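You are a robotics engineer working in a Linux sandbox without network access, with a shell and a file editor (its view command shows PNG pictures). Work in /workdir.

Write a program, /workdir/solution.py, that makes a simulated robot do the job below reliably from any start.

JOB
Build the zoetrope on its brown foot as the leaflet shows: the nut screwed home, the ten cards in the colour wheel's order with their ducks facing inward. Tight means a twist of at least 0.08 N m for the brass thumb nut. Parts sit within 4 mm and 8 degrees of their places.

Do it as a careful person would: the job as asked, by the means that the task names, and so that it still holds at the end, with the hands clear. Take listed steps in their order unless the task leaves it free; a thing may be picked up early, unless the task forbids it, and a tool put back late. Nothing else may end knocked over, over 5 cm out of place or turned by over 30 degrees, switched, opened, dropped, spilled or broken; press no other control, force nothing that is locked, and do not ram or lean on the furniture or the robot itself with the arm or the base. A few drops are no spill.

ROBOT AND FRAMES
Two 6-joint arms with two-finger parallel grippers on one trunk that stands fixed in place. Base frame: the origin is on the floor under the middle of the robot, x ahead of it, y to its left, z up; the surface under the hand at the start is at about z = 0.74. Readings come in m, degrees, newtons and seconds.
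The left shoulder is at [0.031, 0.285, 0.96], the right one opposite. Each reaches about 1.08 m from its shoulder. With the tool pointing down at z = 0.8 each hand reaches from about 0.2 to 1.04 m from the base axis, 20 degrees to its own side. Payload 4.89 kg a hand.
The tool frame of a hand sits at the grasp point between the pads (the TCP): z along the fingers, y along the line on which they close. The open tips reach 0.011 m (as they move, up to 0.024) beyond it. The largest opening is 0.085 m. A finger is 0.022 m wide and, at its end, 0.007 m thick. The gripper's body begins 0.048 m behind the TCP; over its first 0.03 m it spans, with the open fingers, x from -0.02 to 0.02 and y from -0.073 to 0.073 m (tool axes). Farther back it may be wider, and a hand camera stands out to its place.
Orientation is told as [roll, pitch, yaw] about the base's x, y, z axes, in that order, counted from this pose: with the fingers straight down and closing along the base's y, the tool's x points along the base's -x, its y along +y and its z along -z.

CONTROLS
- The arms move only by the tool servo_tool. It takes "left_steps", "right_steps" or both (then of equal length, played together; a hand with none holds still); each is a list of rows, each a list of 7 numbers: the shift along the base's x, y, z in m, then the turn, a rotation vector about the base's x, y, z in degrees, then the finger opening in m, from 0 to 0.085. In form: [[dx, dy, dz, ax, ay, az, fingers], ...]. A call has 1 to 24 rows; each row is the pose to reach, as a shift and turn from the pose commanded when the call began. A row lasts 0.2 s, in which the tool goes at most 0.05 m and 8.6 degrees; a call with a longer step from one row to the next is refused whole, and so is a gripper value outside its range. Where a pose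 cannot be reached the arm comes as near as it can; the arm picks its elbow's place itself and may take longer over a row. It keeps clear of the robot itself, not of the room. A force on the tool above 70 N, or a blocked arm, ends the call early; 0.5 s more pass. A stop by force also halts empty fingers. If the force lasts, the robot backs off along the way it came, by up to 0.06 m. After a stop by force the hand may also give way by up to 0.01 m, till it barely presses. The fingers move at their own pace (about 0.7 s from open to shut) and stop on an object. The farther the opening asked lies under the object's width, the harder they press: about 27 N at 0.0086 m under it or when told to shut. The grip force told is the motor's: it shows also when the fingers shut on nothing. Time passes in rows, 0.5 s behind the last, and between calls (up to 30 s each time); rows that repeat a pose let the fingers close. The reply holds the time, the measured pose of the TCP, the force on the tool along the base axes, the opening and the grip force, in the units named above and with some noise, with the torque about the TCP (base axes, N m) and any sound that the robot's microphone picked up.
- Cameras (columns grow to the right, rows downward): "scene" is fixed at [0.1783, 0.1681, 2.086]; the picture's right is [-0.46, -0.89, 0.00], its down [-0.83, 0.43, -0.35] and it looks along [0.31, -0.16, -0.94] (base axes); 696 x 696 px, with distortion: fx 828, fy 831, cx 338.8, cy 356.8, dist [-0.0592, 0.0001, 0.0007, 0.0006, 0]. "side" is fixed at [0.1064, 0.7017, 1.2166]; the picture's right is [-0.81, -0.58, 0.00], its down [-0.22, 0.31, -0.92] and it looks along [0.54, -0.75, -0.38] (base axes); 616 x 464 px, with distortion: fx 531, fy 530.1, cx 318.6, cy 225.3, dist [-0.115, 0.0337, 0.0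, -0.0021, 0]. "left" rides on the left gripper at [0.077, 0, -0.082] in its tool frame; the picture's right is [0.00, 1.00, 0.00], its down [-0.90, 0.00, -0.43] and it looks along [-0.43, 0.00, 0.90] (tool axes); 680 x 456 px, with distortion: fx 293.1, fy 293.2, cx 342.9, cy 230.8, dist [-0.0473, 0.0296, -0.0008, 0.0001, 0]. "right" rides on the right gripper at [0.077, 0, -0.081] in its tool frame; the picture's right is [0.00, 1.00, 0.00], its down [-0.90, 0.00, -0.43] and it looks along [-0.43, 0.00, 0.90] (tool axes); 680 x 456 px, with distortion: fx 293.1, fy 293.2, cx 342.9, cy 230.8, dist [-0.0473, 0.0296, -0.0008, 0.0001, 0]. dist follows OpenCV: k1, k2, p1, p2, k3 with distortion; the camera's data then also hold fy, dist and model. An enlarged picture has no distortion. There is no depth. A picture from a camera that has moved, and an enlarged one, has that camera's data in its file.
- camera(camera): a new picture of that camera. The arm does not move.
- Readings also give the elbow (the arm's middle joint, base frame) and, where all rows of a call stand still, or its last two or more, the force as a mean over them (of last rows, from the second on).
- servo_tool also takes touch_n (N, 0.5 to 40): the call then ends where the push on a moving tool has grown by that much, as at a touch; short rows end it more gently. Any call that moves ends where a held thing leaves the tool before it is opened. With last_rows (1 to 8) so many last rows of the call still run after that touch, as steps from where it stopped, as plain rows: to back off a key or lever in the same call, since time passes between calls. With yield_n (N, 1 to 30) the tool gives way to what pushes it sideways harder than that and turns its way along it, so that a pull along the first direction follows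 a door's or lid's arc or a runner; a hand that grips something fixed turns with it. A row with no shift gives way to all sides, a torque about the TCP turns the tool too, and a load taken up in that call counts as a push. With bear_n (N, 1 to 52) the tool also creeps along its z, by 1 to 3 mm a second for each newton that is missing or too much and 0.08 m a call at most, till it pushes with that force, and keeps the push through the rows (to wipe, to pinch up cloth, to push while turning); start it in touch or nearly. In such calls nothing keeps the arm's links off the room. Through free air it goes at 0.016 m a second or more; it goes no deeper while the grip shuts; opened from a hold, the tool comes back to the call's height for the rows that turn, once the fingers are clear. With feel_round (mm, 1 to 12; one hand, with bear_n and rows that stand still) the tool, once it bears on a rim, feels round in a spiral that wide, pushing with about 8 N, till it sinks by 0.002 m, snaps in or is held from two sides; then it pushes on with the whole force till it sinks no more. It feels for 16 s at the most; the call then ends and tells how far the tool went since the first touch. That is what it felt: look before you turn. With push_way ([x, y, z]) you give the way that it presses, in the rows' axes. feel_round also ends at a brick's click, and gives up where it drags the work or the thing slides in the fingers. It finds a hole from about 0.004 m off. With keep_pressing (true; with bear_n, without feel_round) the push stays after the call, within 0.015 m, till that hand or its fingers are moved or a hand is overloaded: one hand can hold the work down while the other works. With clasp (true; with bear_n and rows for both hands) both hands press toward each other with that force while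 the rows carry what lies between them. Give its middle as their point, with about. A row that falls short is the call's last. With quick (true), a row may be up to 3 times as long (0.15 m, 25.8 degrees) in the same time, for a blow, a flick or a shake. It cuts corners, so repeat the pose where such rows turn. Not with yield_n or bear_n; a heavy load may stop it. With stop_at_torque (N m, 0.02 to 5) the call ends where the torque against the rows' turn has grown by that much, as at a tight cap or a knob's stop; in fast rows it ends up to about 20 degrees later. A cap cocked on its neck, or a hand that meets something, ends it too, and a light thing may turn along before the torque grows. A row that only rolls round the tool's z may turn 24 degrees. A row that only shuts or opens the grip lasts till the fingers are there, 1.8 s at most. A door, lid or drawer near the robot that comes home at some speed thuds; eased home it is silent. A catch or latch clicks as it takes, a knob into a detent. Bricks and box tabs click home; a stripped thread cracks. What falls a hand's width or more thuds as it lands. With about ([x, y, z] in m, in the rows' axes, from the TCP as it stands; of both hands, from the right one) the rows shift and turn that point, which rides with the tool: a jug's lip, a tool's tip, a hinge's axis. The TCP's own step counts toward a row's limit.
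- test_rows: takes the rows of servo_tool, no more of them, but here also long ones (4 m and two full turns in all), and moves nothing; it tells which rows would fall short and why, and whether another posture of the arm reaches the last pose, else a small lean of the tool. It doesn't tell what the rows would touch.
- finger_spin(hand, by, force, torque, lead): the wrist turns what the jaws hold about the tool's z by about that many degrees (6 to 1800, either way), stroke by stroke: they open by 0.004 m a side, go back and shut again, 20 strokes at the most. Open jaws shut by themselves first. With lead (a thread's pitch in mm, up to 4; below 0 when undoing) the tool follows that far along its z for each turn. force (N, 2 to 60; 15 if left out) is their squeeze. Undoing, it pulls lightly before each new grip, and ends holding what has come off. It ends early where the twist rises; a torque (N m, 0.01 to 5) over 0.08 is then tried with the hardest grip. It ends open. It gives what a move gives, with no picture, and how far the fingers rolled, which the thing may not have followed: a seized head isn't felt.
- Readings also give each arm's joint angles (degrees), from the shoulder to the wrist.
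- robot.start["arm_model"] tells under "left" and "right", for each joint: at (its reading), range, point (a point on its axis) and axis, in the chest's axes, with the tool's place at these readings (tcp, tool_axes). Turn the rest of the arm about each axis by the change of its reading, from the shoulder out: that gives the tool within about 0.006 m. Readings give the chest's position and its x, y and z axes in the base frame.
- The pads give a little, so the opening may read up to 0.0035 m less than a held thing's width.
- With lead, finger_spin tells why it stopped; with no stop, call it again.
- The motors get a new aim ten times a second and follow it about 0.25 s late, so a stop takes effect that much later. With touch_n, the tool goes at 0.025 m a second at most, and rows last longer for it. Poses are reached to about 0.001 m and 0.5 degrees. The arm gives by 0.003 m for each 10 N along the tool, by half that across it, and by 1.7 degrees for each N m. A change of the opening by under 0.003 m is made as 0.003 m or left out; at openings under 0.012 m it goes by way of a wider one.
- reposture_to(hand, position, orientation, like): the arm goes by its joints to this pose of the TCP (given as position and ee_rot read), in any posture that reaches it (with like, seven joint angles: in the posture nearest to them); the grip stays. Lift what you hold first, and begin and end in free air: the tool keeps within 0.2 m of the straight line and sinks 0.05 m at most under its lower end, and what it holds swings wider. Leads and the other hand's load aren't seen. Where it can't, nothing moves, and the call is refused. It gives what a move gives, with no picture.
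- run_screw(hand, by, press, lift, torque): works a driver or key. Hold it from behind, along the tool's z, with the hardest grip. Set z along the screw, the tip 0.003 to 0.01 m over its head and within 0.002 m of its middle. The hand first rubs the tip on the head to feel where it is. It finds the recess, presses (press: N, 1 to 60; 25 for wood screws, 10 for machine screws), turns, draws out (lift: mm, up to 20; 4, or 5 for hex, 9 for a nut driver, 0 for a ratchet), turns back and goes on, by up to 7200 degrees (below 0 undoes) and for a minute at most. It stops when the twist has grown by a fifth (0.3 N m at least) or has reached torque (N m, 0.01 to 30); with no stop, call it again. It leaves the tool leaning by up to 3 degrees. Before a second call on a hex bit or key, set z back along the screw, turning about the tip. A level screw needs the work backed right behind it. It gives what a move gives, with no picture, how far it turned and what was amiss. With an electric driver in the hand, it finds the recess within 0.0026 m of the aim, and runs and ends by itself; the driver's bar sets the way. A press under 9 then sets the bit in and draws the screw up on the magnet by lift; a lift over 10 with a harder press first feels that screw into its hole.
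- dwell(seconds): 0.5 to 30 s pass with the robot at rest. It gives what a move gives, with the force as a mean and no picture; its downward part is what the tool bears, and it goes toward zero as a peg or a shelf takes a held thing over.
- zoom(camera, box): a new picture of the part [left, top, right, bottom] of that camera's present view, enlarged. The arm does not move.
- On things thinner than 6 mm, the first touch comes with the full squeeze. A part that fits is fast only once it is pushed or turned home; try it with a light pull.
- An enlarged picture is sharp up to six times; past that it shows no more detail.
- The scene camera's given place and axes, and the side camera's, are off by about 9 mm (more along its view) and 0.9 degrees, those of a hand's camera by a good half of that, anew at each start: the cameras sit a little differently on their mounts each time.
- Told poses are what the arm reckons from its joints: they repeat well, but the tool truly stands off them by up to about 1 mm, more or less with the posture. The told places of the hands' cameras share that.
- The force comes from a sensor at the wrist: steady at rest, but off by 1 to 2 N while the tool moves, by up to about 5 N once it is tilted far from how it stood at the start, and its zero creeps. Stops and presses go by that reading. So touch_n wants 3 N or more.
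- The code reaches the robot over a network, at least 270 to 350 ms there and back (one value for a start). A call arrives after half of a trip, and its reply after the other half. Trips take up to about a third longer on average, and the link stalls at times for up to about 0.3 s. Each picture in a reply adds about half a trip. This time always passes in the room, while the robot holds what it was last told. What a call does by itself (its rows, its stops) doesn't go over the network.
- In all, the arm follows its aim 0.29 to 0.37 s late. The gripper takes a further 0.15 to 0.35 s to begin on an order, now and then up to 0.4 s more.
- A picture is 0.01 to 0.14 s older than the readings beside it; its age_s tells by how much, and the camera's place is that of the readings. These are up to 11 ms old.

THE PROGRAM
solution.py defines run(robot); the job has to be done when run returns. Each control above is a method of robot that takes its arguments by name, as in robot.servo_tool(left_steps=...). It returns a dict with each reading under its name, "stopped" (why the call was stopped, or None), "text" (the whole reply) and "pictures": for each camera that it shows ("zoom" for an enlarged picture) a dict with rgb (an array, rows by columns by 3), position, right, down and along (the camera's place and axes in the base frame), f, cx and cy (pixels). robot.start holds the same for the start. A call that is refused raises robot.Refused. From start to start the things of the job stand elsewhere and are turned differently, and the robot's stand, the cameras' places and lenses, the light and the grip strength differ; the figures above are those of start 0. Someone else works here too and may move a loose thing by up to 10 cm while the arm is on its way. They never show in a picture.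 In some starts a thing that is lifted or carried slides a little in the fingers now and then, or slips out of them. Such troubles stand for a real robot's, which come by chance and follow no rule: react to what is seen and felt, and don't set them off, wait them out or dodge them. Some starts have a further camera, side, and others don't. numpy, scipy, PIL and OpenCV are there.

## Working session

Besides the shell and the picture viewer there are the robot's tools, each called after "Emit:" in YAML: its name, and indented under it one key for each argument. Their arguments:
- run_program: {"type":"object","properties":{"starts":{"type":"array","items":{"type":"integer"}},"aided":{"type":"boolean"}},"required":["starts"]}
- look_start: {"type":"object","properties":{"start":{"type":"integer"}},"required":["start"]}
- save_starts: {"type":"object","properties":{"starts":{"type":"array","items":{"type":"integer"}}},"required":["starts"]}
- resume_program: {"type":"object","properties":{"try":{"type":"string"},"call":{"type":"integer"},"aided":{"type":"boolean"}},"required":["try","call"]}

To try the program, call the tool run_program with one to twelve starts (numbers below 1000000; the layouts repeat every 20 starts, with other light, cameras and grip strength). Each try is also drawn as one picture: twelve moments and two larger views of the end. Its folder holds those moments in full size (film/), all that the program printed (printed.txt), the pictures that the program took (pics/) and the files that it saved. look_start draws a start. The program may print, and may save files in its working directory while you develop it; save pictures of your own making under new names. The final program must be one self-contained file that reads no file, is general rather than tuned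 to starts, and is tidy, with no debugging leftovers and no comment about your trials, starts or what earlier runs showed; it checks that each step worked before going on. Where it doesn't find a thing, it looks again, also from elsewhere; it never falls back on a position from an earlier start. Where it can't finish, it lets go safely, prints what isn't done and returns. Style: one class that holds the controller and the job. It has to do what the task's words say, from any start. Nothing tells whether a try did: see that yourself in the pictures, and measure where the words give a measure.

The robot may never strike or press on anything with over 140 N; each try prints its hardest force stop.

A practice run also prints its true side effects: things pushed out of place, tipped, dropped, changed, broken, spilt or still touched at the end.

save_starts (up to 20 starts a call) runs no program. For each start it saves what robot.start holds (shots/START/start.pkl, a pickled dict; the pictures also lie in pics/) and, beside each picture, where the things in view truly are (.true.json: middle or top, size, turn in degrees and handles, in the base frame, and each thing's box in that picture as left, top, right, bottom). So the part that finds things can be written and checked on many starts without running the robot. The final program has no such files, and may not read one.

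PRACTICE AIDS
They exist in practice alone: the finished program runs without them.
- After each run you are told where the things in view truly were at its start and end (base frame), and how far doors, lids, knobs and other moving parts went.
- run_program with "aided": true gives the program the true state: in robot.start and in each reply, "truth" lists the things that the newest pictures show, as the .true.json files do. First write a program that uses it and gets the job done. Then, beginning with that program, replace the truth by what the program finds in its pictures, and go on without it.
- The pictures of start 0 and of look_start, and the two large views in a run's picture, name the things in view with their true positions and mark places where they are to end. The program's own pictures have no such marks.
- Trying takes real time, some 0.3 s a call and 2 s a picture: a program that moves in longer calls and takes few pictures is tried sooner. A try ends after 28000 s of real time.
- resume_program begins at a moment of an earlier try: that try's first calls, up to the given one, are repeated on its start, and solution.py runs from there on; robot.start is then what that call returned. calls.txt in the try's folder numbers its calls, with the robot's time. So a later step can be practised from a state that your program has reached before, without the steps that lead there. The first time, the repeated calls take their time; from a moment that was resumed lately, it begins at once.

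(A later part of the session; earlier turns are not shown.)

```bash
cd /workdir/dev; cat src/a_head.py
```

```text
"""Builds the zoetrope: bead, disc, washer, nut, ten cards and band, in the leaflet's order.

All places are in the board's frame: origin at the middle of the mat's top, x toward the
leaflet, y toward the colour wheel. The mat's printed grid gives each hand camera's pose in
that frame, and every part is measured where it lies and again in the hand.
"""
from itertools import product
from types import SimpleNamespace

import cv2
import numpy as np
from scipy.ndimage import uniform_filter
from scipy.optimize import least_squares, linear_sum_assignment
from scipy.spatial.transform import Rotation

HANDS = ("left", "right")
SIDE = {"left": 1.0, "right": -1.0}
DOWN = np.diag([-1.0, 1.0, -1.0])
UP = np.array([0.0, 0.0, 1.0])
FACING = np.array([0.0, 1.0, 0.0])  # where a card's duck looks, in the card's own frame
WIDE = 0.085

# The kit, in metres.
BOARD_THICKNESS = 0.016
MAT = np.array([0.164, 0.399])
CELL = np.array([0.049697, 0.049875])
MAT_COLOUR = np.array([0.787, 1.0, 1.243])
FOOT_PLACE, FOOT_RADIUS, FOOT_TOP = np.array([-0.06, 0.0, 0.0]), 0.055, 0.026
SHOULDER, THREAD_START, TIP, TIP_RADIUS = 0.088, 0.095, 0.101, 0.0021
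NUT_TORQUE, STROKE = 0.12, 276.0
PARTS = {  # heights: of its wall's edges, of the fingertips on it, and of its underside when mounted
    "bead": SimpleNamespace(radius=0.011, height=0.014, hole=0.0043, wall=(0.0, 0.014), pinch=0.005, seat=0.026),
    "disc": SimpleNamespace(radius=0.014, height=0.040, hole=0.0043, wall=(0.005, 0.04), pinch=0.017, seat=0.040),
    "washer": SimpleNamespace(radius=0.013, height=0.008, hole=0.0043, wall=(0.0, 0.008), pinch=0.002, seat=0.080),
    "nut": SimpleNamespace(radius=0.0128, height=0.014, hole=0.0033, wall=(0.0046, 0.0134), pinch=0.004, seat=0.089),
}
DISC_RADIUS, RIM, SLOT_RADIUS, SLOT_FLOOR = 0.079, 0.015, 0.066, 0.005
BAND_OUTER, BAND_INNER, BAND_HEIGHT, BAND_PINCH = 0.0746, 0.0721, 0.024, 0.009
CARD_WIDTH, CARD_THICKNESS, CARD_HEIGHT, CARD_PINCH = 0.036, 0.0024, 0.072, 0.026
DRUM = PARTS["disc"].seat
BAND_SEAT, CARD_TOPS = DRUM + RIM, DRUM + SLOT_FLOOR + CARD_HEIGHT
STATION = -90.0  # the bearing from the spindle at which the cards are put in
RACK_CORNERS, RACK_TOP, RACK_FLOOR = np.array([[-0.116, -0.351], [0.064, -0.118]]), 0.016, 0.004
RACK_ROWS = {-0.1: (-0.175, -0.235, -0.295), -0.025: (-0.145, -0.205, -0.265, -0.325), 0.05: (-0.175, -0.235, -0.295)}
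PEGS = ((0.08, 0.035), (0.08, 0.105))
WHEEL = np.array([-0.0785, 0.3385, 0.0])
COLOURS = {  # redness and blueness on a card; brightness, redness and blueness on the wheel
    "red": ((1.00, -0.12), (-0.34, 0.77, -0.05)), "orange": ((0.59, -0.73), (0.18, 0.26, -0.34)),
    "yellow": ((0.24, -0.95), (0.44, -0.01, -0.45)), "green": ((-0.56, -0.68), (0.40, -0.53, -0.59)),
    "teal": ((-0.95, -0.08), (0.41, -0.87, -0.01)), "blue": ((-0.61, 0.38), (0.25, -0.49, 0.25)),
    "purple": ((0.35, 0.60), (-0.15, 0.34, 0.57)), "pink": ((0.41, 0.19), (0.28, 0.16, 0.15)),
    "brown": ((0.37, -0.43), (-0.12, 0.30, -0.33)), "white": ((0.00, 0.00), (0.47, -0.03, 0.04)),
}


# ---------------------------------------------------------------- geometry

def pose(position=(0, 0, 0), rotation=np.eye(3)):
    matrix = np.eye(4)
    matrix[:3, :3] = rotation
    matrix[:3, 3] = position
    return matrix


def turn(yaw=0.0, roll=0.0, pitch=0.0):
    return Rotation.from_euler("xyz", [roll, pitch, yaw], degrees=True).as_matrix()


def tool_pose(position, yaw=0.0, roll=0.0, pitch=0.0):
    return pose(position, turn(yaw, roll, pitch) @ DOWN)


def tool_angles(tool):
    """Yaw, roll and pitch of a tool pose."""
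    roll, pitch, yaw = Rotation.from_matrix(tool[:3, :3] @ DOWN).as_euler("xyz", degrees=True)
    return np.array([yaw, roll, pitch])


def motion(six):
    """The pose for a shift and a rotation vector."""
    return pose(six[:3], Rotation.from_rotvec(six[3:6]).as_matrix())


def six_of(matrix):
    return np.r_[matrix[:3, 3], Rotation.from_matrix(matrix[:3, :3]).as_rotvec()]


def shifted(matrix, shift):
    return pose(shift) @ matrix


def apply(matrix, points):
    return np.asarray(points) @ matrix[:3, :3].T + matrix[:3, 3]


def inverse(matrix):
    return pose(-matrix[:3, :3].T @ matrix[:3, 3], matrix[:3, :3].T)


def heading(degrees):
    angle = np.radians(degrees)
    return np.stack([np.cos(angle), np.sin(angle), np.zeros_like(angle)], -1)


def bearing(vector):
    return np.degrees(np.arctan2(vector[1], vector[0]))


def wrap(degrees, period=360.0):
    return (degrees + period / 2) % period - period / 2


def tilt_of(matrix):
    return np.degrees(np.arccos(np.clip(matrix[2, 2], -1, 1)))


def segment(start, end, step):
    """An outline, as rows of point and tangent, along a straight line."""
    start, end = np.asarray(start, float), np.asarray(end, float)
    length = np.linalg.norm(end - start)
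    count = max(2, int(round(length / step)))
    points = start + (np.arange(count)[:, None] + 0.5) / count * (end - start)
    return np.hstack([points, np.tile((end - start) / length, (count, 1))])


def circle(radius, height, count=72):
    angles = np.arange(count) * 360.0 / count
    return np.hstack([radius * heading(angles) + height * UP, heading(angles + 90)])


def grid_outline():
    """The mat's printed lines, without their crossings."""
    xs, ys = np.arange(-3, 4) * CELL[0] - 0.00025, (np.arange(16) - 7.5) * CELL[1] - 0.00025
    lines = [segment((x, a + 0.004, 0), (x, b - 0.004, 0), 0.006) for x in xs for a, b in zip(ys, ys[1:])]
    lines += [segment((a + 0.004, y, 0), (b - 0.004, y, 0), 0.006) for y in ys for a, b in zip(xs, xs[1:])]
    return np.vstack(lines)


# ---------------------------------------------------------------- pictures

def make_view(picture):
    """A picture with its camera's pose as the robot tells it."""
    u, _, v = np.linalg.svd(np.array([picture["right"], picture["down"], picture["along"]]).T)
    told = pose(picture["position"], u @ v)
    return SimpleNamespace(rgb=np.asarray(picture["rgb"], np.float32), told=told, pose=told, f=picture["f"],
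                           centre=np.array([picture["cx"], picture["cy"]]) - 0.5, hidden=None, white=None)


def project(view, points):
    local = (np.asarray(points) - view.pose[:3, 3]) @ view.pose[:3, :3]
    return local[..., :2] / np.maximum(local[..., 2:], 1e-4) * view.f + view.centre


def sample(image, pixels, outside=np.nan):
    flat = np.clip(pixels, -9, 9999).astype(np.float32).reshape(-1, pixels.shape[-2], 2)
    values = cv2.remap(image, flat, None, cv2.INTER_LINEAR, borderValue=[outside] * 4)
    return values.reshape(pixels.shape[:-1] + image.shape[2:])


def in_sight(view, pixels):
    """Whether these pixels lie in the picture and clear of the camera's own gripper."""
    hidden = view.hidden if view.hidden is not None else np.zeros(view.rgb.shape[:2], np.float32)
    return sample(hidden, pixels, 1.0) < 0.01


def plane_points(middle, half, step):
    """A level raster of points round a middle."""
    xs, ys = (np.arange(-round(h / step), round(h / step) + 1) * step for h in half)
    return np.stack([*np.meshgrid(xs, ys, indexing="ij"), np.zeros((len(xs), len(ys)))], -1) + middle


def blueness(rgb):
    return (rgb[..., 2] - rgb[..., 0]) / (rgb[..., 2] + rgb[..., 0] + 20)


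def find_lines(profile, offsets, scale):
    """Where a thin bright line on blue crosses each profile, and whether one does."""
    flank = np.maximum(3.0, 0.0016 * scale)[:, None]
    left, middle, right = profile(offsets - flank), profile(offsets), profile(offsets + flank)
    on_mat = (blueness(left) > 0.07) & (blueness(right) > 0.07) & (np.abs(left - right).max(-1) < 25)
    strength = np.nan_to_num(np.where(on_mat, middle[..., 0] - np.maximum(left[..., 0], right[..., 0]), 0))
    found = offsets[np.arange(len(offsets)), strength.argmax(1)]
    for _ in range(2):
        near = found[:, None] + np.linspace(-1, 1, 15) * flank
        red = np.nan_to_num(profile(near)[..., 0])
        red -= np.maximum(red[:, :1], red[:, -1:])
        red = np.clip(red - 0.15 * red.max(1, keepdims=True), 0, None) + 1e-6
        found = (red * near).sum(1) / red.sum(1)
    return found, strength.max(1) > 10


def match_outline(view, outline, placement, reach, finder):
    """Pairs outline points with image features that lie within reach, across the outline."""
    points = apply(placement, outline[:, :3])
    pixels = project(view, points)
    seen = in_sight(view, pixels[None])[0]
    outline, points, pixels = outline[seen], points[seen], pixels[seen]
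    if not len(points):
        return None
    along = project(view, points + 1e-4 * outline[:, 3:6] @ placement[:3, :3].T) - pixels
    along /= np.linalg.norm(along, axis=1, keepdims=True) + 1e-12
    across = along[:, ::-1] * [-1, 1]
    scale = view.f / ((points - view.pose[:3, 3]) @ view.pose[:3, 2])

    def profile(offsets):
        line = pixels[:, None] + offsets[..., None] * across[:, None]
        return sum(sample(view.rgb, line + k * along[:, None]) for k in (-1.5, 0, 1.5)) / 3

    span = np.maximum(reach * scale, 2.0)
    found, good = finder(profile, span[:, None] * np.linspace(-1, 1, 41), scale)
    return SimpleNamespace(view=view, points=outline[good, :3], across=across[good], scale=scale[good],
                           pixels=(pixels + found[:, None] * across)[good], looked=len(points))


def fit_outline(views, outline, guess, slack, reaches, finder, start=None):
    """Refines a thing's pose so that its outline meets the pictures.

    slack holds the expected errors of the guess along and about its own axes (m, degrees).
    Returns the pose, how many points agree with it, and their share of those in sight.
    """
    slack = np.r_[slack[:3], np.radians(slack[3:])]
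    change = np.zeros(6) if start is None else six_of(inverse(guess) @ start) / slack
    for reach in reaches:
        placement = guess @ motion(change * slack)
        matches = [match_outline(view, outline(view, placement) if callable(outline) else outline,
                                 placement, reach, finder) for view in views]
        matches = [m for m in matches if m is not None]
        if sum(len(m.points) for m in matches) < 12:
            return guess, 0, 0.0
        noise = np.concatenate([np.maximum(0.3, 0.15 * reach * m.scale) for m in matches])

        def misses(trial):
            there = guess @ motion(trial * slack)
            return np.concatenate([((project(m.view, apply(there, m.points)) - m.pixels) * m.across).sum(1)
                                   for m in matches]) / noise

        for _ in range(6):
            error = misses(change)
            slopes = np.stack([(misses(change + 1e-3 * axis) - error) / 1e-3 for axis in np.eye(6)], 1)
            weighted = slopes.T * (0.25 / (1 + error ** 2) ** 1.5)
            change = change - np.linalg.solve(weighted @ slopes + np.eye(6), weighted @ error + change)
    agree = int((np.abs(misses(change)) < 2).sum())
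    return guess @ motion(change * slack), agree, agree / sum(m.looked for m in matches)


def best_of(fits):
    return max(fits, key=lambda fit: fit[2])
```

```bash
cd /workdir/dev; cat src/b_robot.py
```

```text
# ---------------------------------------------------------------- the gripper's shape

def tip_reach(opening):
    """How far the fingertips reach beyond the tool point."""
    return float(np.interp(opening, [0.025, 0.04, 0.055, 0.07, 0.085], [0.0245, 0.0233, 0.0208, 0.017, 0.0112]))


TOP_GRIP = tool_pose([0, 0, CARD_HEIGHT - CARD_PINCH + tip_reach(0)])  # the tool on a card, in the card's frame


def finger_boxes(opening):
    """Boxes round the fingers and their links: lower and upper corner in the tool's frame."""
    tip, inner = tip_reach(opening), opening / 2
    one_side = [((-0.011, inner, tip - 0.040), (0.011, inner + 0.008, tip)),
                ((-0.011, inner, tip - 0.040), (0.011, inner + 0.015, tip - 0.008)),
                ((-0.018, inner, tip - 0.055), (0.018, inner + 0.024, tip - 0.032)),
                ((-0.020, 0.0, -0.080), (0.020, 0.5 * inner + 0.052, tip - 0.052))]
    return [np.array(box) * [1, side, 1] for box in one_side for side in (-1, 1)]


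def box_corners(box):
    return np.array([[x, y, z] for x in box[:, 0] for y in box[:, 1] for z in box[:, 2]])


def other_hand(hand):
    return HANDS[1 - HANDS.index(hand)]


def thickness_of(name):
    """How thick a part is where it is gripped; a card may also be taken by its width or its length."""
    flat = {"band": BAND_OUTER - BAND_INNER, "card": CARD_THICKNESS, "width": CARD_WIDTH, "length": CARD_HEIGHT}
    return flat.get(name) or 2 * PARTS[name].radius


def opening_for(name):
    return {"band": 0.024, "card": 0.018, "width": 0.048, "length": WIDE}.get(name) or thickness_of(name) + 0.016


def squeeze_for(name):
    """The opening to ask for in a grip; edge to edge, a card is squeezed only lightly."""
    return thickness_of(name) - 0.0026 if name in ("width", "length") else 0.0


def grips(name, place):
    """The tool poses in which a part can be taken, each with a cost."""
    tip = tip_reach(0)
    if name == "band":
        wall = np.array([(BAND_OUTER + BAND_INNER) / 2, 0, BAND_HEIGHT - BAND_PINCH + tip])
        return [(place @ pose(rotation=turn(way)) @ tool_pose(wall, yaw), 0.0)
                for way in range(0, 360, 10) for yaw in (-90, 90)]
    options = []
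    for lean in (0,) if name == "disc" else (0, -8, -16, -24):
        corner = 0.011 * np.sin(np.radians(abs(lean)))
        reach = tool_pose([1.2 * corner, 0, max(PARTS[name].pinch, corner + 0.0005)], pitch=lean) @ pose([0, 0, -tip])
        options += [(place @ pose(rotation=turn(yaw)) @ reach, 0.04 * abs(lean) + 0.3 * (lean != 0))
                    for yaw in range(0, 360, 15)]
    return options


def edge_grips(name, middle, angles, shares):
    """The tool poses that take a card by its width or length, as deep as what lies under it allows, each with a cost.

    At an angle of 90 degrees the tool stands square on the card; shares tell where along the edges it grips.
    """
    frame = middle if name == "width" else middle @ pose(rotation=turn(pitch=90))
    half, tip = (CARD_WIDTH + CARD_HEIGHT - thickness_of(name)) / 2, tip_reach(thickness_of(name))
    edge = apply(frame, spread(half, 0.001)[:, None] * UP)
    tips = np.vstack([box_corners(box) for box in finger_boxes(thickness_of(name))[:2]])
    options = []
    for angle, share, yaw in product(angles, shares, (90, -90)):
        tool = frame @ pose(share * half * UP, turn(roll=angle)) @ tool_pose([0, 0, tip - 0.009], yaw)
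        if tilt_of(tool) < 140:
            continue
        corners = apply(tool, tips)
        tool = tool @ pose(UP * min(0, (corners[:, 2] - terrain(corners, True) + 0.0008).min() / -tool[2, 2]))
        local = apply(inverse(tool), edge)
        covered = ((np.abs(local[:, 0]) < 0.011) & (local[:, 2] < tip - 0.0005)).sum()
        if covered > 5:
            options.append((tool, 0.02 * (180 - tilt_of(tool)) + 8 / min(covered, 20)))
    return options


def between_pads(held):
    """A round part's pose in the tool's frame once the pads have centred and squared it."""
    axis = held[:3, 2] * [1, 0, 1] / np.hypot(held[0, 2], held[2, 2])
    return pose(held[:3, 3] * [1, 0, 1], np.c_[np.cross([0, 1.0, 0], axis), [0, 1, 0], axis])


def slot_pose(drum, way):
    """The pose for a card in the slot nearest to this bearing: duck inward, leaning in a little."""
    step = 36 * round((way - bearing(drum[:3, 0])) / 36)
    return drum @ pose(rotation=turn(step)) @ SLOT @ pose(rotation=turn(roll=-2.3)) @ inverse(PIVOT)


class Zoetrope:
    """The controller of both arms and the job."""

    def __init__(self, robot):
        self.robot = robot
        self.state = robot.start
        self.grid = grid_outline()
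        self.opening = {hand: WIDE for hand in HANDS}
        self.told_mount = {hand: inverse(self.told_tool(hand)) @ make_view(robot.start["pictures"][hand]).told
                           for hand in HANDS}
        self.mount = dict(self.told_mount)
        self.board = {}
        self.held = {hand: None for hand in HANDS}
        self.load = {}
        self.survey = []
        self.axis = FOOT_PLACE.copy()
        self.likely = {}
        self.loose = {}
        self.rack = {}
        self.standing = {}
        self.lost = None
        self.done = []

    # ------------------------------------------------------------ moving

    def told_tool(self, hand):
        roll, pitch, yaw = self.state[hand + "_ee_rot"]
        return tool_pose(self.state[hand + "_position"], yaw, roll, pitch)

    def tool(self, hand):
        return inverse(self.board[hand]) @ self.told_tool(hand)

    def play(self, hand, path, **options):
        """Runs the tool through poses of the board's frame; returns why it stopped early, if it did."""
        origin = self.told_tool(hand)
        path = [self.board[hand] @ place for place in path]
        for first in range(0, len(path), 24):
            rows = [[*(place[:3, 3] - origin[:3, 3]),
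                     *Rotation.from_matrix(place[:3, :3] @ origin[:3, :3].T).as_rotvec(degrees=True),
                     self.opening[hand]] for place in path[first:first + 24]]
            self.state = self.robot.servo_tool(**{hand + "_steps": np.array(rows).tolist()}, **options)
            if self.state["stopped"]:
                self.say(hand, 'STOP ' + self.state["stopped"][:110])  #DBG
                return self.state["stopped"]
            origin = path[first:first + 24][-1]
        return None

    def move(self, hand, *goals, step=0.04, settle=1, **options):
        """Goes to each goal in a straight line, turning the wrist the way that keeps within its range."""
        path, here = [], self.tool(hand)
        for goal in goals:
            start, end = (np.r_[place[:3, 3], tool_angles(place)] for place in (here, goal))
            way = end - start
            count = int(max(1, np.ceil(np.linalg.norm(way[:3]) / step), np.ceil(np.linalg.norm(way[3:]) / 7.5)))
            path += [tool_pose(row[:3], *row[3:]) for row in np.linspace(start, end, count + 1)[1:]]
            here = goal
        return self.play(hand, path + path[-1:] * settle, **options)

    def set_fingers(self, hand, opening):
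        self.opening[hand] = opening
        self.held[hand] = None
        self.state = self.robot.servo_tool(**{hand + "_steps": [[0, 0, 0, 0, 0, 0, opening]] * 2})

    def width(self, hand):
        return self.state[hand + "_grip_width"]

    def rise(self, hand, height):
        """The present tool pose, raised to at least this height."""
        here = self.tool(hand)
        return shifted(here, UP * max(0, height - here[2, 3]))

    def posture(self, hand, tool):
        """How much farther from its shoulder the arm could put this tool pose, and how its wrist is twisted there."""
        told = self.board[hand] @ tool
        wrist = told[:3, 3] - 0.242 * told[:3, 2] - [0.06, 0.42 * SIDE[hand], 0.96]
        offset = np.degrees(np.arcsin(0.134 / max(np.hypot(*wrist[:2]), 0.2)))
        across = heading(bearing(wrist) + SIDE[hand] * offset + 90)
        link = np.cross(told[:3, 2], across)
        link /= np.linalg.norm(link)
        yaw = tool_angles(tool)[0]
        return (0.817 - np.linalg.norm(wrist + 0.134 * SIDE[hand] * across - 0.1 * link),
                yaw - wrap(yaw - bearing(-link @ told[:3, :3])))

    def spare_reach(self, hand, tool):
        return self.posture(hand, tool)[0]

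    def twist(self, hand, tool):
        return abs(self.posture(hand, tool)[1])

    def within_reach(self, hand, tool):
        """The same pose, drawn toward the shoulder as far as it needs."""
        shoulder = apply(inverse(self.board[hand]), [0.06, 0.42 * SIDE[hand], 0])
        inward = (shoulder - tool[:3, 3]) * [1, 1, 0]
        while self.spare_reach(hand, tool) < 0.015:
            tool = shifted(tool, 0.005 * inward / np.linalg.norm(inward))
        return tool

    def park(self, hand):
        self.move(hand, self.within_reach(hand, self.rise(hand, 0.18)),
                  tool_pose([-0.1, 0.3 * SIDE[hand], 0.23]), settle=0)

    def travel(self, hand, goal, height=0.16, apart=0.26, **options):
        """Goes up to a clear height, over to the goal and down to it, with the other arm out of the way."""
        if np.linalg.norm((self.tool(other_hand(hand)) - goal)[:2, 3]) < apart:
            self.make_room(other_hand(hand), goal)
        over = shifted(goal, UP * max(0, height - goal[2, 3]))
        return self.move(hand, self.within_reach(hand, self.rise(hand, height)),
                         self.within_reach(hand, over), goal, **options)

    def make_room(self, hand, place):
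        y = SIDE[hand] * max(0.3, SIDE[hand] * place[1, 3] + 0.3)
        self.move(hand, self.within_reach(hand, self.rise(hand, 0.18)), tool_pose([-0.1, y, 0.23]), settle=0)

    def viewpoint(self, hand, camera, yaw=0.0, roll=0.0, pitch=0.0):
        """The tool pose that puts the hand's camera at this place."""
        tool = tool_pose((0, 0, 0), yaw, roll, pitch)
        return shifted(tool, camera - apply(tool, self.mount[hand][:3, 3]))

    # ------------------------------------------------------------ looking

    def snap(self, hand, box=(0, 0, 680, 456)):
        """A picture from a hand's camera, with its pose in the board's frame."""
        view = make_view(self.robot.zoom(camera=hand, box=[int(edge) for edge in box])["pictures"]["zoom"])
        view.tool = inverse(self.board[hand]) @ view.told @ inverse(self.told_mount[hand])
        view.pose = view.tool @ self.mount[hand]
        view.hidden = np.zeros(view.rgb.shape[:2], np.float32)
        for box in finger_boxes(self.state[hand + "_grip_width"]):
            corners = np.clip(project(view, apply(view.tool, box_corners(box))), -9999, 9999)
            cv2.fillConvexPoly(view.hidden, cv2.convexHull(corners.astype(np.int32)), 1.0)
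        return view

    def register(self, hand, view, reaches=(0.004, 0.002, 0.001)):
        """Corrects a view's pose, and with it the board's place for this arm, by the mat's grid."""
        slack = reaches[0] * np.array([1, 1, 1, 100, 100, 100])
        change, agree, _ = fit_outline([view], self.grid, np.eye(4), slack, reaches, find_lines)
        if agree < 100:
            return False
        view.pose, view.tool = inverse(change) @ view.pose, inverse(change) @ view.tool
        self.board[hand] = self.board[hand] @ change
        return True

    def look(self, hand):
        view = self.snap(hand)
        self.register(hand, view)
        view.white = white_of(view)
        return view

    def close_up(self, hand, view, point, half):
        """An enlarged picture of what lies within half of a point of the view just taken."""
        size = np.clip(half * view.f / ((point - view.pose[:3, 3]) @ view.pose[:3, 2]) / 228, 1 / 6, 1)
        size = size * np.array([340, 228])
        middle = np.clip(project(view, point), size, [680, 456] - size)
        near = self.snap(hand, [*(middle - size), *(middle + size)])
        near.white = view.white
        return near

    # ------------------------------------------------------------ board and cameras

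    def rough_board(self, views):
        """The pose of the mat-sized rectangle that holds the most blue."""
        step, best = 0.005, (-np.inf, None)
        flat = plane_points(np.zeros(3), (0.65, 0.85), step)
        for yaw in range(-44, 45, 2):
            frame = pose([0.7, 0, 0.74 + BOARD_THICKNESS], turn(yaw))
            points = apply(frame, flat)
            blue = sum(np.nan_to_num((blueness(sample(view.rgb, project(view, points))) > 0.1) * 1.0)
                       for view in views)
            score = cv2.blur(blue, tuple(int(2 * half / step) | 1 for half in MAT[::-1]))
            if score.max() > best[0]:
                best = score.max(), frame @ pose(flat.reshape(-1, 3)[score.argmax()])
        return best[1]

    def lock_on_grid(self, hand, view):
        """Finds the grid from a rough guess, and the right cell of it by the mat's rim."""
        fits = [fit_outline([view], self.grid, pose([x, y, 0]), [0.02, 0.02, 0.01, 1, 1, 3],
                            (0.02, 0.012, 0.006, 0.002), find_lines)
                for x in (0, -0.017, 0.017) for y in (0, -0.017, 0.017)]
        change, agree, _ = max(fits, key=lambda fit: fit[1])
        if agree < 150:
            return False
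        flat = plane_points(np.zeros(3), MAT + 0.1, 0.005)
        pixels = project(view, apply(change, flat))
        blue = (blueness(sample(view.rgb, pixels, 0.0)) > 0.1) - 0.1
        blue *= in_sight(view, pixels)
        cells = [CELL * (i, j) for i in (0, -1, 1) for j in (0, -1, 1, -2, 2)]
        cell = max(cells, key=lambda shift: blue[(np.abs(flat[..., :2] - shift) < MAT).all(-1)].sum())
        change = change @ pose([*cell, 0])
        view.pose, view.tool = inverse(change) @ view.pose, inverse(change) @ view.tool
        self.board[hand] = self.board[hand] @ change
        return self.register(hand, view)

    def calibrate(self, hand):
        """Finds the board, and how the camera truly sits on the hand, from views with the wrist turned."""
        side = SIDE[hand]
        for x, y in ((-0.02, 0.2), (-0.08, 0.15), (0.02, 0.25)):
            self.move(hand, self.within_reach(hand, tool_pose([x, y * side, 0.27])))
            views = [self.snap(hand)]
            if self.lock_on_grid(hand, views[0]):
                break
        else:
            raise RuntimeError("the mat's grid was not found")
        self.survey.append(views[0])
        views = []
        middle = self.within_reach(hand, tool_pose([-0.03, 0.09 * side, 0.2]))[:3, 3]
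        for angles in ((0, 0, 0), (0, 22, 0), (0, -22, 0), (100 * side, 0, 0), (-100 * side, 0, 0)):
            self.move(hand, tool_pose(middle, *angles), settle=2)
            view = self.snap(hand)
            if self.register(hand, view, (0.018, 0.01, 0.004, 0.002, 0.001)):
                views.append(view)
                if len(views) > 2:
                    self.solve_mount(hand, views)
        if len(views) < 4:
            raise RuntimeError(f"the {hand} camera could not be calibrated")
        self.survey += views
        for view in self.survey:
            view.white = white_of(view)

    def solve_mount(self, hand, views):
        tools = [view.told @ inverse(self.told_mount[hand]) for view in views]
        board = self.board[hand]

        def misses(change):
            mount, frame = self.told_mount[hand] @ motion(change[:6]), board @ motion(change[6:])
            errors = [six_of(inverse(frame @ view.pose) @ tool @ mount) for tool, view in zip(tools, views)]
            return np.r_[(np.array(errors) / np.repeat([0.0003, 0.001], 3)).ravel(), change[:6] / 0.01]

        fit = least_squares(misses, np.zeros(12), x_scale=0.001, loss="soft_l1")
        self.mount[hand] = self.told_mount[hand] @ motion(fit.x[:6])
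        self.board[hand] = board @ motion(fit.x[6:])

    def set_up(self):
        pictures = self.robot.start["pictures"]
        board = self.rough_board([make_view(pictures[name]) for name in ("left", "right", "scene")])
        self.board = {hand: board for hand in HANDS}
        self.park("right")
        for hand in HANDS:
            self.calibrate(hand)
            self.park(hand)

    def say(self, hand, *text):  #DBG
        t = self.tool(hand); l = self.state  #DBG
        print('[%d %.0fs]' % (getattr(self.robot, 'k', 0), l['time_s']), hand[0], *text, '| tcp', (t[:3, 3] * 1000).round(1), tool_angles(t).round(1), 'F', l[hand + '_wrist_force'], 'w', l[hand + '_grip_width'])  #DBG
```

```bash
cd /workdir/dev; sed -n 1,380p src/c_job.py
```

```text
    # ------------------------------------------------------------ finding things

    def sweep(self):
        """Fresh views of the whole board and the table round it."""
        self.survey = []
        for hand in HANDS:
            self.opening[hand] = WIDE
            for x, y in ((0.09, 0.22), (0.06, 0.04), (-0.1, 0.08), (-0.1, 0.3)):
                self.travel(hand, self.within_reach(hand, tool_pose([x, y * SIDE[hand], 0.23])))
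                self.survey.append(self.look(hand))
        self.take_stock()

    def take_stock(self):
        """Notes where the loose parts seem to lie, so as to keep clear of them."""
        self.likely = {name: candidates(self.survey, name, "disc" in self.done)[:3]
                       for name in (*PARTS, "band") if name not in self.done}
        self.loose = {name: pose(points[0]) for name, points in self.likely.items() if points}

    def fit_part(self, hand, view, name, point):
        if name == "band":
            return fit_band([view], pose(point), [0.01, 0.01, 0.008, 8, 8, 1e-3])
        if name == "disc":
            return fit_disc(self.close_up(hand, view, point, 0.1), pose(point), [0.015, 0.015, 0.008, 8, 8, 20])
        shifts = spread(0.004, 0.001)
        return fit_ring(self.close_up(hand, view, point, 0.03), name, pose(point),
                        [0.003, 0.003, 0.0002, 0.1, 0.1, 1e-3], raster(shifts, shifts, 0, 0, 0, 0))

    def measure(self, hand, name, near):
        """The pose of a loose part that the hand's camera sees at a place or in its neighbourhood, or None."""
        view = self.look(hand)
        fits = [self.fit_part(hand, view, name, near)]
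        if fits[0][2] < 0.7:
            fits += [self.fit_part(hand, view, name, point)
                     for point in candidates([view], name, "disc" in self.done, near, (0.2, 0.2))[:2]]
        place, _, share = best_of(fits)
        self.say(hand, 'measure', name, (place[:3, 3] * 1000).round(1), 'tilt %.1f share %.2f' % (tilt_of(place), share), np.round([f[2] for f in fits], 2))  #DBG
        return place if share > 0.42 else None

    def find(self, name):
        """Looks closely at the likely places of a part; surveys the board afresh if it is at none."""
        for attempt in range(3):
            if attempt:
                self.sweep()
            for point in self.likely[name][:3 if attempt else 1]:
                hand = "left" if point[1] > 0 else "right"
                self.opening[hand] = WIDE
                self.travel(hand, self.within_reach(hand, tool_pose([*point[:2] + [0.02, 0], 0.16])))
                place = self.measure(hand, name, point)
                if place is not None:
                    return place
        raise RuntimeError(f"the {name} was not found")

    def look_down_axis(self, hand, height, pitch=0.0):
        """A view from straight over the spindle."""
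        def strain(tool):
            return (abs(tool_angles(tool)[0] - now) + 1e4 * max(0, 0.02 - self.spare_reach(hand, tool))
                    + 1e3 * (self.twist(hand, tool) > 160))

        now = tool_angles(self.tool(hand))[0]
        self.opening[hand] = WIDE
        self.travel(hand, min((self.viewpoint(hand, self.axis + height * UP, yaw, 0, pitch)
                               for yaw in range(-150, 151, 15)), key=strain), settle=2)
        return self.look(hand)

    def view_spindle(self, hand):
        """Measures where the spindle stands; returns the view down it and a close-up."""
        view = self.look_down_axis(hand, 0.235)
        near = self.close_up(hand, view, self.axis + TIP * UP, 0.022)
        rim, shifts = circle(TIP_RADIUS, 0, 36), spread(0.003, 0.0002)
        start = best_guess(near, rim, pose(FOOT_PLACE + TIP * UP) @ raster(shifts, shifts, 0, 0, 0, 0), 0.0003)
        tip, _, share = fit_outline([near], rim, start, [0.001, 0.001, 1e-5, 0.01, 0.01, 0.01], (0.0004, 0.0003),
                                    edge_finder(least=0.02))
        self.say(hand, 'spindle', (tip[:3, 3] * 1000).round(2), 'share %.2f' % share)  #DBG
        if share > 0.35:
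            self.axis = tip[:3, 3] * [1, 1, 0]
        return view, near

    def watch_from(self, hand):
        """A view down on the drum from a hand's own side."""
        self.opening[hand] = WIDE
        camera = self.axis + [-0.02, 0.2 * SIDE[hand], 0.33]
        self.travel(hand, self.within_reach(hand, self.viewpoint(hand, camera, 0, -20 * SIDE[hand], 0)),
                    settle=3, apart=0.15)
        return self.look(hand)

    # ------------------------------------------------------------ picking things up

    def obstacles(self, skip=None):
        """Points on everything that stands on or beside the board."""
        def wall(points, top):
            return np.vstack([points * [1, 1, 0] + z * UP for z in np.arange(top, -0.017, -0.01)])

        def post(place, radius, top):
            return wall(circle(radius, 0, int(radius * 900) + 6)[:, :3] + place, top)

        def fence(corners, top):
            return wall(np.vstack([segment(a, b, 0.006)[:, :3] for a, b in zip(corners, corners[1:])]), top)

        (x0, y0), (x1, y1) = RACK_CORNERS
        card = np.array([[-0.02, 0, 0], [0.02, 0, 0]])
        points = [fence([(x0, y0, 0), (x0, y1, 0), (x1, y1, 0), (x1, y0, 0), (x0, y0, 0)], RACK_TOP - 0.004),
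                  fence([(-0.2, 0.445, 0), (0.2, 0.445, 0)], 0.08), post(self.axis, 0.004, TIP),
                  post(self.axis, FOOT_RADIUS, FOOT_TOP), post(self.axis, 0.066, 0.01)]
        points += [post(np.r_[peg, 0], 0.003, 0.008) for peg in PEGS]
        points += [fence(apply(place, card), RACK_FLOOR + CARD_HEIGHT) for place in self.rack.values()]
        points += [fence(apply(pose(self.axis, turn(way)) @ SLOT, card), CARD_TOPS) for way in self.standing]
        points += [segment((0.19 + 0.577 * z, -0.21, z), (0.19 + 0.577 * z, 0.21, z), 0.01)[:, :3]
                   for z in np.arange(0, 0.24, 0.012)]
        if "disc" in self.done:
            points += [post(self.axis, radius, DRUM + RIM) for radius in (0.057, DISC_RADIUS)]
            points.append(post(self.axis, PARTS["disc"].radius, TIP))
        for name, place in self.loose.items():
            if name in ("band", "disc") and name not in (*self.done, skip):
                points += [post(place[:3, 3], radius, BAND_HEIGHT + 0.012) for radius in (0.03, DISC_RADIUS)]
            if name in PARTS and name not in (*self.done, skip):
                points.append(post(place[:3, 3], PARTS[name].radius, place[2, 3] + PARTS[name].height))
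        return np.vstack(points)

    def clearance(self, hand, tool, opening, points):
        """The least distance from the gripper and its camera to these points, or from all but its fingers to the board."""
        camera = self.mount[hand][:3, 3]
        boxes = np.array(finger_boxes(opening) + [[(-0.042, -0.05, -0.28), (0.042, 0.05, -0.075)],
                                                  [camera - (0.04, 0.025, 0.03), camera + (0.022, 0.025, 0.016)]])
        corners = apply(tool, np.vstack([box_corners(box) for box in boxes[4:]]))
        local = apply(inverse(tool), points)[:, None]
        gaps = np.linalg.norm(np.maximum(np.maximum(boxes[:, 0] - local, local - boxes[:, 1]), 0), axis=-1)
        return min(gaps.min(), (corners[:, 2] - terrain(corners, False)).min())

    def plan_grip(self, name, options, hands=HANDS):
        """Of tool poses with their costs, the one with the most room and reach to spare; None if none is in reach."""
        best, points = None, self.obstacles(name)
        if options:
            points = points[np.argsort(np.linalg.norm(points - options[0][0][:3, 3], axis=1))[:4000]]
        for hand, (tool, cost) in product(hands, options):
            hover = tool @ pose([0, 0, -0.06])
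            spare, twist = min(self.spare_reach(hand, tool), self.spare_reach(hand, hover)), self.twist(hand, tool)
            cost += 0.003 * twist + 10 * max(0, 0.05 - spare) - 3 * SIDE[hand] * tool[1, 3]
            if spare < 0.01 or twist > 150 or abs(tool_angles(tool)[0]) > 165 or best and cost > best.cost:
                continue
            room = self.clearance(hand, tool, opening_for(name), points)
            sight = np.linspace(apply(tool, [0, 0, 0.012]), apply(hover, self.mount[hand][:3, 3]), 16)
            cost += 300 * max(0, 0.012 - room) + 3000 * max(0, 0.002 - room)
            cost += 100 * max(0, 0.016 - np.linalg.norm(points[:, None] - sight, axis=-1).min()) * (name in self.loose)
            if not best or cost < best.cost:
                best = SimpleNamespace(name=name, hand=hand, tool=tool, cost=cost, room=room)
        print('plan', name, len(options), best and (best.hand, tool_angles(best.tool).round(), 'cost %.2f clear %.1f spare %.0f' % (best.cost, 1000 * best.room, 1000 * self.spare_reach(best.hand, best.tool))))  #DBG
        return best

    def holds(self, hand, name):
        return max(thickness_of(name) - 0.0045, squeeze_for(name) + 0.001) < self.width(hand) < thickness_of(name) + 0.003

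    def carried(self, hand):
        """The pose of the thing in a hand."""
        return self.tool(hand) @ self.held[hand]

    def grip(self, hand, name, place, tool):
        """Feels its way down to the tool pose and shuts the fingers; False, and backs off, if that takes nothing."""
        self.move(hand, tool @ pose([0, 0, -0.035]), settle=0)
        if not self.move(hand, tool, step=0.005, touch_n=5) and self.tool(hand)[2, 3] > tool[2, 3] + 0.0006:
            self.move(hand, tool, touch_n=5)
        if np.linalg.norm((self.tool(hand) - tool)[:3, 3]) < 0.003:
            self.set_fingers(hand, squeeze_for(name))
            self.say(hand, 'gripped', name)  #DBG
            if self.holds(hand, name):
                self.held[hand], self.load[hand] = inverse(self.tool(hand)) @ place, name
                return True
            self.set_fingers(hand, opening_for(name))
        self.move(hand, tool @ pose([0, 0, -0.05]))
        return False

    def pick(self, name, caught=None):
        """Takes a loose part, or one that is caught at a known place; returns the hand that holds it, or None."""
        place = self.find(name) if caught is None else caught
        for _ in range(4):
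            plan = self.plan_grip(name, grips(name, place))
            if plan is None:
                raise RuntimeError(f"the {name} lies out of reach")
            hand, tool = plan.hand, plan.tool
            self.opening[hand] = opening_for(name)
            self.travel(hand, shifted(tool, 0.06 * UP), max(0.16, tool[2, 3] + 0.06), settle=2)
            seen = self.measure(hand, name, place[:3, 3]) if caught is None else caught
            if seen is None:
                return None
            shift, place = (seen - place)[:3, 3], seen
            if np.linalg.norm(shift) < 0.004:
                if not self.grip(hand, name, place, shifted(tool, shift * [1, 1, 0.5])):
                    return None
                self.move(hand, shifted(self.tool(hand), 0.025 * UP), step=0.008, settle=0)
                return hand
        return None

    def bring(self, hand, held, goal, drop=0.006, tolerance=0.0004, **options):
        """Brings a pose that rides with the tool down to a goal in steps, each correcting what the last one missed."""
        for rest in (drop, drop / 2, 0, 0, 0):
            target = shifted(goal, rest * UP)
            here = self.tool(hand)
            miss = (target - here @ held)[:3, 3]
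            if rest == 0 and np.hypot(*miss[:2]) < tolerance and abs(miss[2]) < 0.001:
                break
            wanted = target @ inverse(held)
            if np.linalg.norm(six_of(inverse(here) @ wanted)[3:]) < np.radians(0.7):
                wanted = shifted(here, miss)
            if self.move(hand, wanted, settle=2, **options):
                return False
        self.say(hand, 'brought', ((self.tool(hand) @ held - goal)[:3, 3] * 1000).round(2))  #DBG
        return True

    def level_goal(self, hand, position):
        """A level pose there for a held round part, turned so that the arm is at ease."""
        def strain(goal):
            tool = goal @ inverse(self.held[hand])
            return 0.002 * self.twist(hand, tool) - 10 * min(self.spare_reach(hand, tool), 0.05)

        return min((pose(position, turn(yaw)) for yaw in range(0, 360, 5)), key=strain)

    def free_spot(self):
        """A clear place on the mat that both hands reach."""
        spots = plane_points(np.array([-0.02, 0.1, 0]), (0.1, 0.16), 0.02).reshape(-1, 3)
        room = np.linalg.norm((spots[:, None] - self.obstacles())[..., :2], axis=-1).min(1)
        reach = [min(self.spare_reach(hand, tool_pose(spot + 0.1 * UP)) for hand in HANDS) for spot in spots]
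        return spots[(np.minimum(room, 0.11) + 2 * np.minimum(reach, 0.02)).argmax()]

    def lay_down(self, hand):
        """Sets what a hand holds on a free spot, as flat as the arm can; returns that spot."""
        name, held, spot = self.load[hand], self.held[hand], self.free_spot()
        is_card = name in ("card", "width", "length")
        shape = apply(held, apply(CARD_MIDDLE, card_rim()[:, :3]) if is_card else np.zeros((1, 3)))
        options = []
        for lean, yaw in product(leanings([15, 30, 45]), range(0, 360, 15)):
            tool = pose(rotation=lean @ turn(yaw) @ DOWN)
            points, up = apply(tool, shape), (tool @ held)[2, 1 if is_card else 2]
            options.append((shifted(tool, spot - np.r_[points.mean(0)[:2], points[:, 2].min()]),
                            0.2 * np.degrees(np.arccos(min(1, max(up, -0.97 * up * is_card))))))
        plan = self.plan_grip(name, options, [hand])
        if plan is None:
            raise RuntimeError("there is no free spot within reach")
        self.travel(hand, shifted(plan.tool, 0.02 * UP), 0.21, settle=2)
        self.move(hand, shifted(plan.tool, -0.001 * UP), step=0.003, touch_n=4)
        self.say(hand, 'laid down', (spot * 1000).round())  #DBG
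        self.set_fingers(hand, min(self.width(hand) + 0.016, WIDE))
        self.move(hand, self.tool(hand) @ pose([0, 0, -0.06]), step=0.012)
        return spot

    # ------------------------------------------------------------ parts on the spindle

    def measure_held(self, hand, name):
        """Finds where a ring or the disc sits in the fingers now."""
        view = self.look(hand)
        guess = view.tool @ self.held[hand]
        if name == "disc":
            place, _, share = best_of([fit_disc(view, shifted(guess, -down * UP), [0.005, 0.005, 0.005, 5, 5, 20])
                                       for down in (0, 0.012)])
        else:
            near, shifts = self.close_up(hand, view, apply(guess, PARTS[name].height * UP), 0.03), spread(0.01, 0.001)
            place, _, share = fit_ring(near, name, guess, [0.005, 0.0004, 0.005, 0.5, 10, 1e-3],
                                       raster(shifts, 0, shifts, 0, spread(20, 5), 0))
        self.say(hand, 'held', name, (six_of(inverse(guess) @ place) * [1e3, 1e3, 1e3, 57.3, 57.3, 57.3]).round(1), 'share %.2f' % share)  #DBG
        if share > 0.3:
            self.held[hand] = inverse(view.tool) @ place

    def put_on_spindle(self, hand, name):
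        """Lowers a held part down the spindle and lets go of it there, unless it is lost on the way."""
        def underside():
            return self.carried(hand)[2, 3]

        def go_to(height, step, **options):
            self.move(hand, shifted(self.tool(hand), (height - underside()) * UP), step=step, **options)

        self.held[hand] = between_pads(self.held[hand])
        lowest, passed = (THREAD_START, THREAD_START + 0.0025) if name == "nut" else (PARTS[name].seat, SHOULDER - 0.004)
        for _ in range(4):
            tool = self.level_goal(hand, self.axis + (TIP + 0.02) * UP) @ inverse(self.held[hand])
            self.travel(hand, tool, tool[2, 3], settle=2)
            if not self.holds(hand, name):
                break
            self.measure_held(hand, name)
            goal = pose(self.axis + (TIP + 0.002) * UP, turn(bearing(self.carried(hand)[:3, 0])))
            if self.bring(hand, self.held[hand], goal, touch_n=4):
                go_to(max(lowest - 0.001, SHOULDER - 0.007), 0.0015, touch_n=4)
                if underside() > passed and self.holds(hand, name):
                    self.play(hand, [self.tool(hand)] * 3, bear_n=5, feel_round=2, push_way=[0, 0, -1])
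                    self.say(hand, 'felt %.1f' % (underside() * 1000))  #DBG
            if not self.holds(hand, name):
                break
            if underside() < passed:
                palm = apply(self.tool(hand), [0, 0, -0.044])[2]
                go_to(max(lowest + 0.0005, underside() + TIP - palm), 0.004, touch_n=4)
                self.say(hand, 'lowered %.1f' % (underside() * 1000))  #DBG
                break
            go_to(TIP + 0.02, 0.01)
        else:
            raise RuntimeError(f"the {name} would not go on the spindle")
        self.set_fingers(hand, opening_for(name))
        self.move(hand, self.rise(hand, TIP + 0.04), step=0.02, settle=0)

    def height_on_spindle(self, hand, name):
        """How high a part's underside is on the spindle, or None if it is not on it."""
        part = PARTS[name]
        view, near = self.view_spindle(hand)
        guess = pose(self.axis + part.seat * UP)
        if name == "disc":
            place, _, share = fit_disc(view, disc_on_axis(view, self.axis), [0.002, 0.002, 0.006, 1, 1, 20])
        else:
            rim, heights = circle(part.radius, part.wall[1]), np.arange(-0.002, TIP + 0.002 - part.seat, 0.001)
            start = best_guess(near, rim, guess @ raster(0, 0, heights, 0, 0, 0), 0.0006)
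            place, _, share = fit_outline([near], rim, start, [0.001, 0.001, 0.004, 0.1, 0.1, 1e-3], (0.001, 0.0008),
                                          edge_finder())
            face = project(near, apply(place, circle(0.7 * part.radius, part.height)[:, :3]))
            share *= likeness(near, sample(near.rgb, face[None], 0.0), name).mean() > 0.25
        self.say(hand, 'on spindle', name, (place[:3, 3] * 1000).round(1), 'tilt %.1f share %.2f' % (tilt_of(place), share))  #DBG
        return place[2, 3] if share > 0.3 else None

    def mount_part(self, name):
        """Puts a part on the spindle, again if it is lost or caught; returns the hand that did it."""
        caught = None
        for _ in range(6):
            hand = self.pick(name, caught)
            if hand is None:
                continue
            self.put_on_spindle(hand, name)
            height = self.height_on_spindle(hand, name)
            if height is not None and height < (THREAD_START if name == "nut" else PARTS[name].seat) + 0.0035:
                return hand
            caught = None if height is None else pose(self.axis + height * UP)
        raise RuntimeError(f"the {name} could not be mounted")

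    def roll(self, hand, degrees, **options):
        """Turns the tool about its own axis."""
        here, count = self.tool(hand), int(abs(degrees) / (12 if options else 22)) + 1
        path = [here @ pose(rotation=turn(angle)) for angle in np.linspace(0, degrees, count + 1)[1:]]
        return self.play(hand, path, **options)

    def tighten(self, hand, zero):
        """Turns the gripped nut on in small steps, bearing down so that the foot stays; True once it is tight."""
        twists = [0.0] * 3
        while len(twists) < 40 and (len(twists) < 14 or np.mean(twists[-6:]) > 0.03):
            self.play(hand, [self.tool(hand) @ pose(rotation=turn(1.7))] * 3, bear_n=8)
            twists.append(self.state[hand + "_ft_torque"][2] - zero)
            if np.mean(twists[-3:]) > NUT_TORQUE or twists[-1] > 1.6 * NUT_TORQUE:
                self.say(hand, 'tight', np.round(twists[3:], 2))  #DBG
                return True
        self.say(hand, 'not tight', np.round(twists[3:], 2))  #DBG
        return False

    def screw_nut(self, hand):
        """Turns the nut down stroke by stroke until it resists, then tightens it."""
        first = np.clip(-self.posture(hand, tool_pose(self.axis))[1], -35, 35) + STROKE / 2
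        grip = tool_pose(self.axis + (THREAD_START + 0.002 + tip_reach(0)) * UP, first)
        self.opening[hand] = 0.036
        self.travel(hand, shifted(grip, 0.02 * UP), grip[2, 3] + 0.02, settle=2)
        self.look(hand)
        resists = tight = False
        for stroke in range(24):
            self.bring(hand, np.eye(4), grip, 0.0 if stroke else 0.006, 0.0007)
            zero = self.state[hand + "_ft_torque"][2]
            self.set_fingers(hand, 0.0)
            gripped = self.holds(hand, "nut")
            if gripped and resists:
                tight, resists = self.tighten(hand, zero), False
            elif gripped:
                resists = self.roll(hand, STROKE, bear_n=5, stop_at_torque=0.06)
            self.set_fingers(hand, 0.036)
            if tight or not gripped:
                break
            self.roll(hand, tool_angles(self.tool(hand))[0] - first)
        self.move(hand, self.rise(hand, TIP + 0.045), step=0.02, settle=0)
        height = self.height_on_spindle(hand, "nut")
        if not tight or height is None or height > PARTS["nut"].seat + 0.0035:
            raise RuntimeError("the nut could not be screwed home")

    # ------------------------------------------------------------ cards

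    def read_rack(self):
        """Notes which card stands where in the rack."""
        for back in (0.1, 0.085, 0.115):
            places, colours = [], []
            self.opening["right"] = WIDE
            for x, ys in RACK_ROWS.items():
                camera = np.array([x - back, RACK_CORNERS[:, 1].mean(), 0.26])
```

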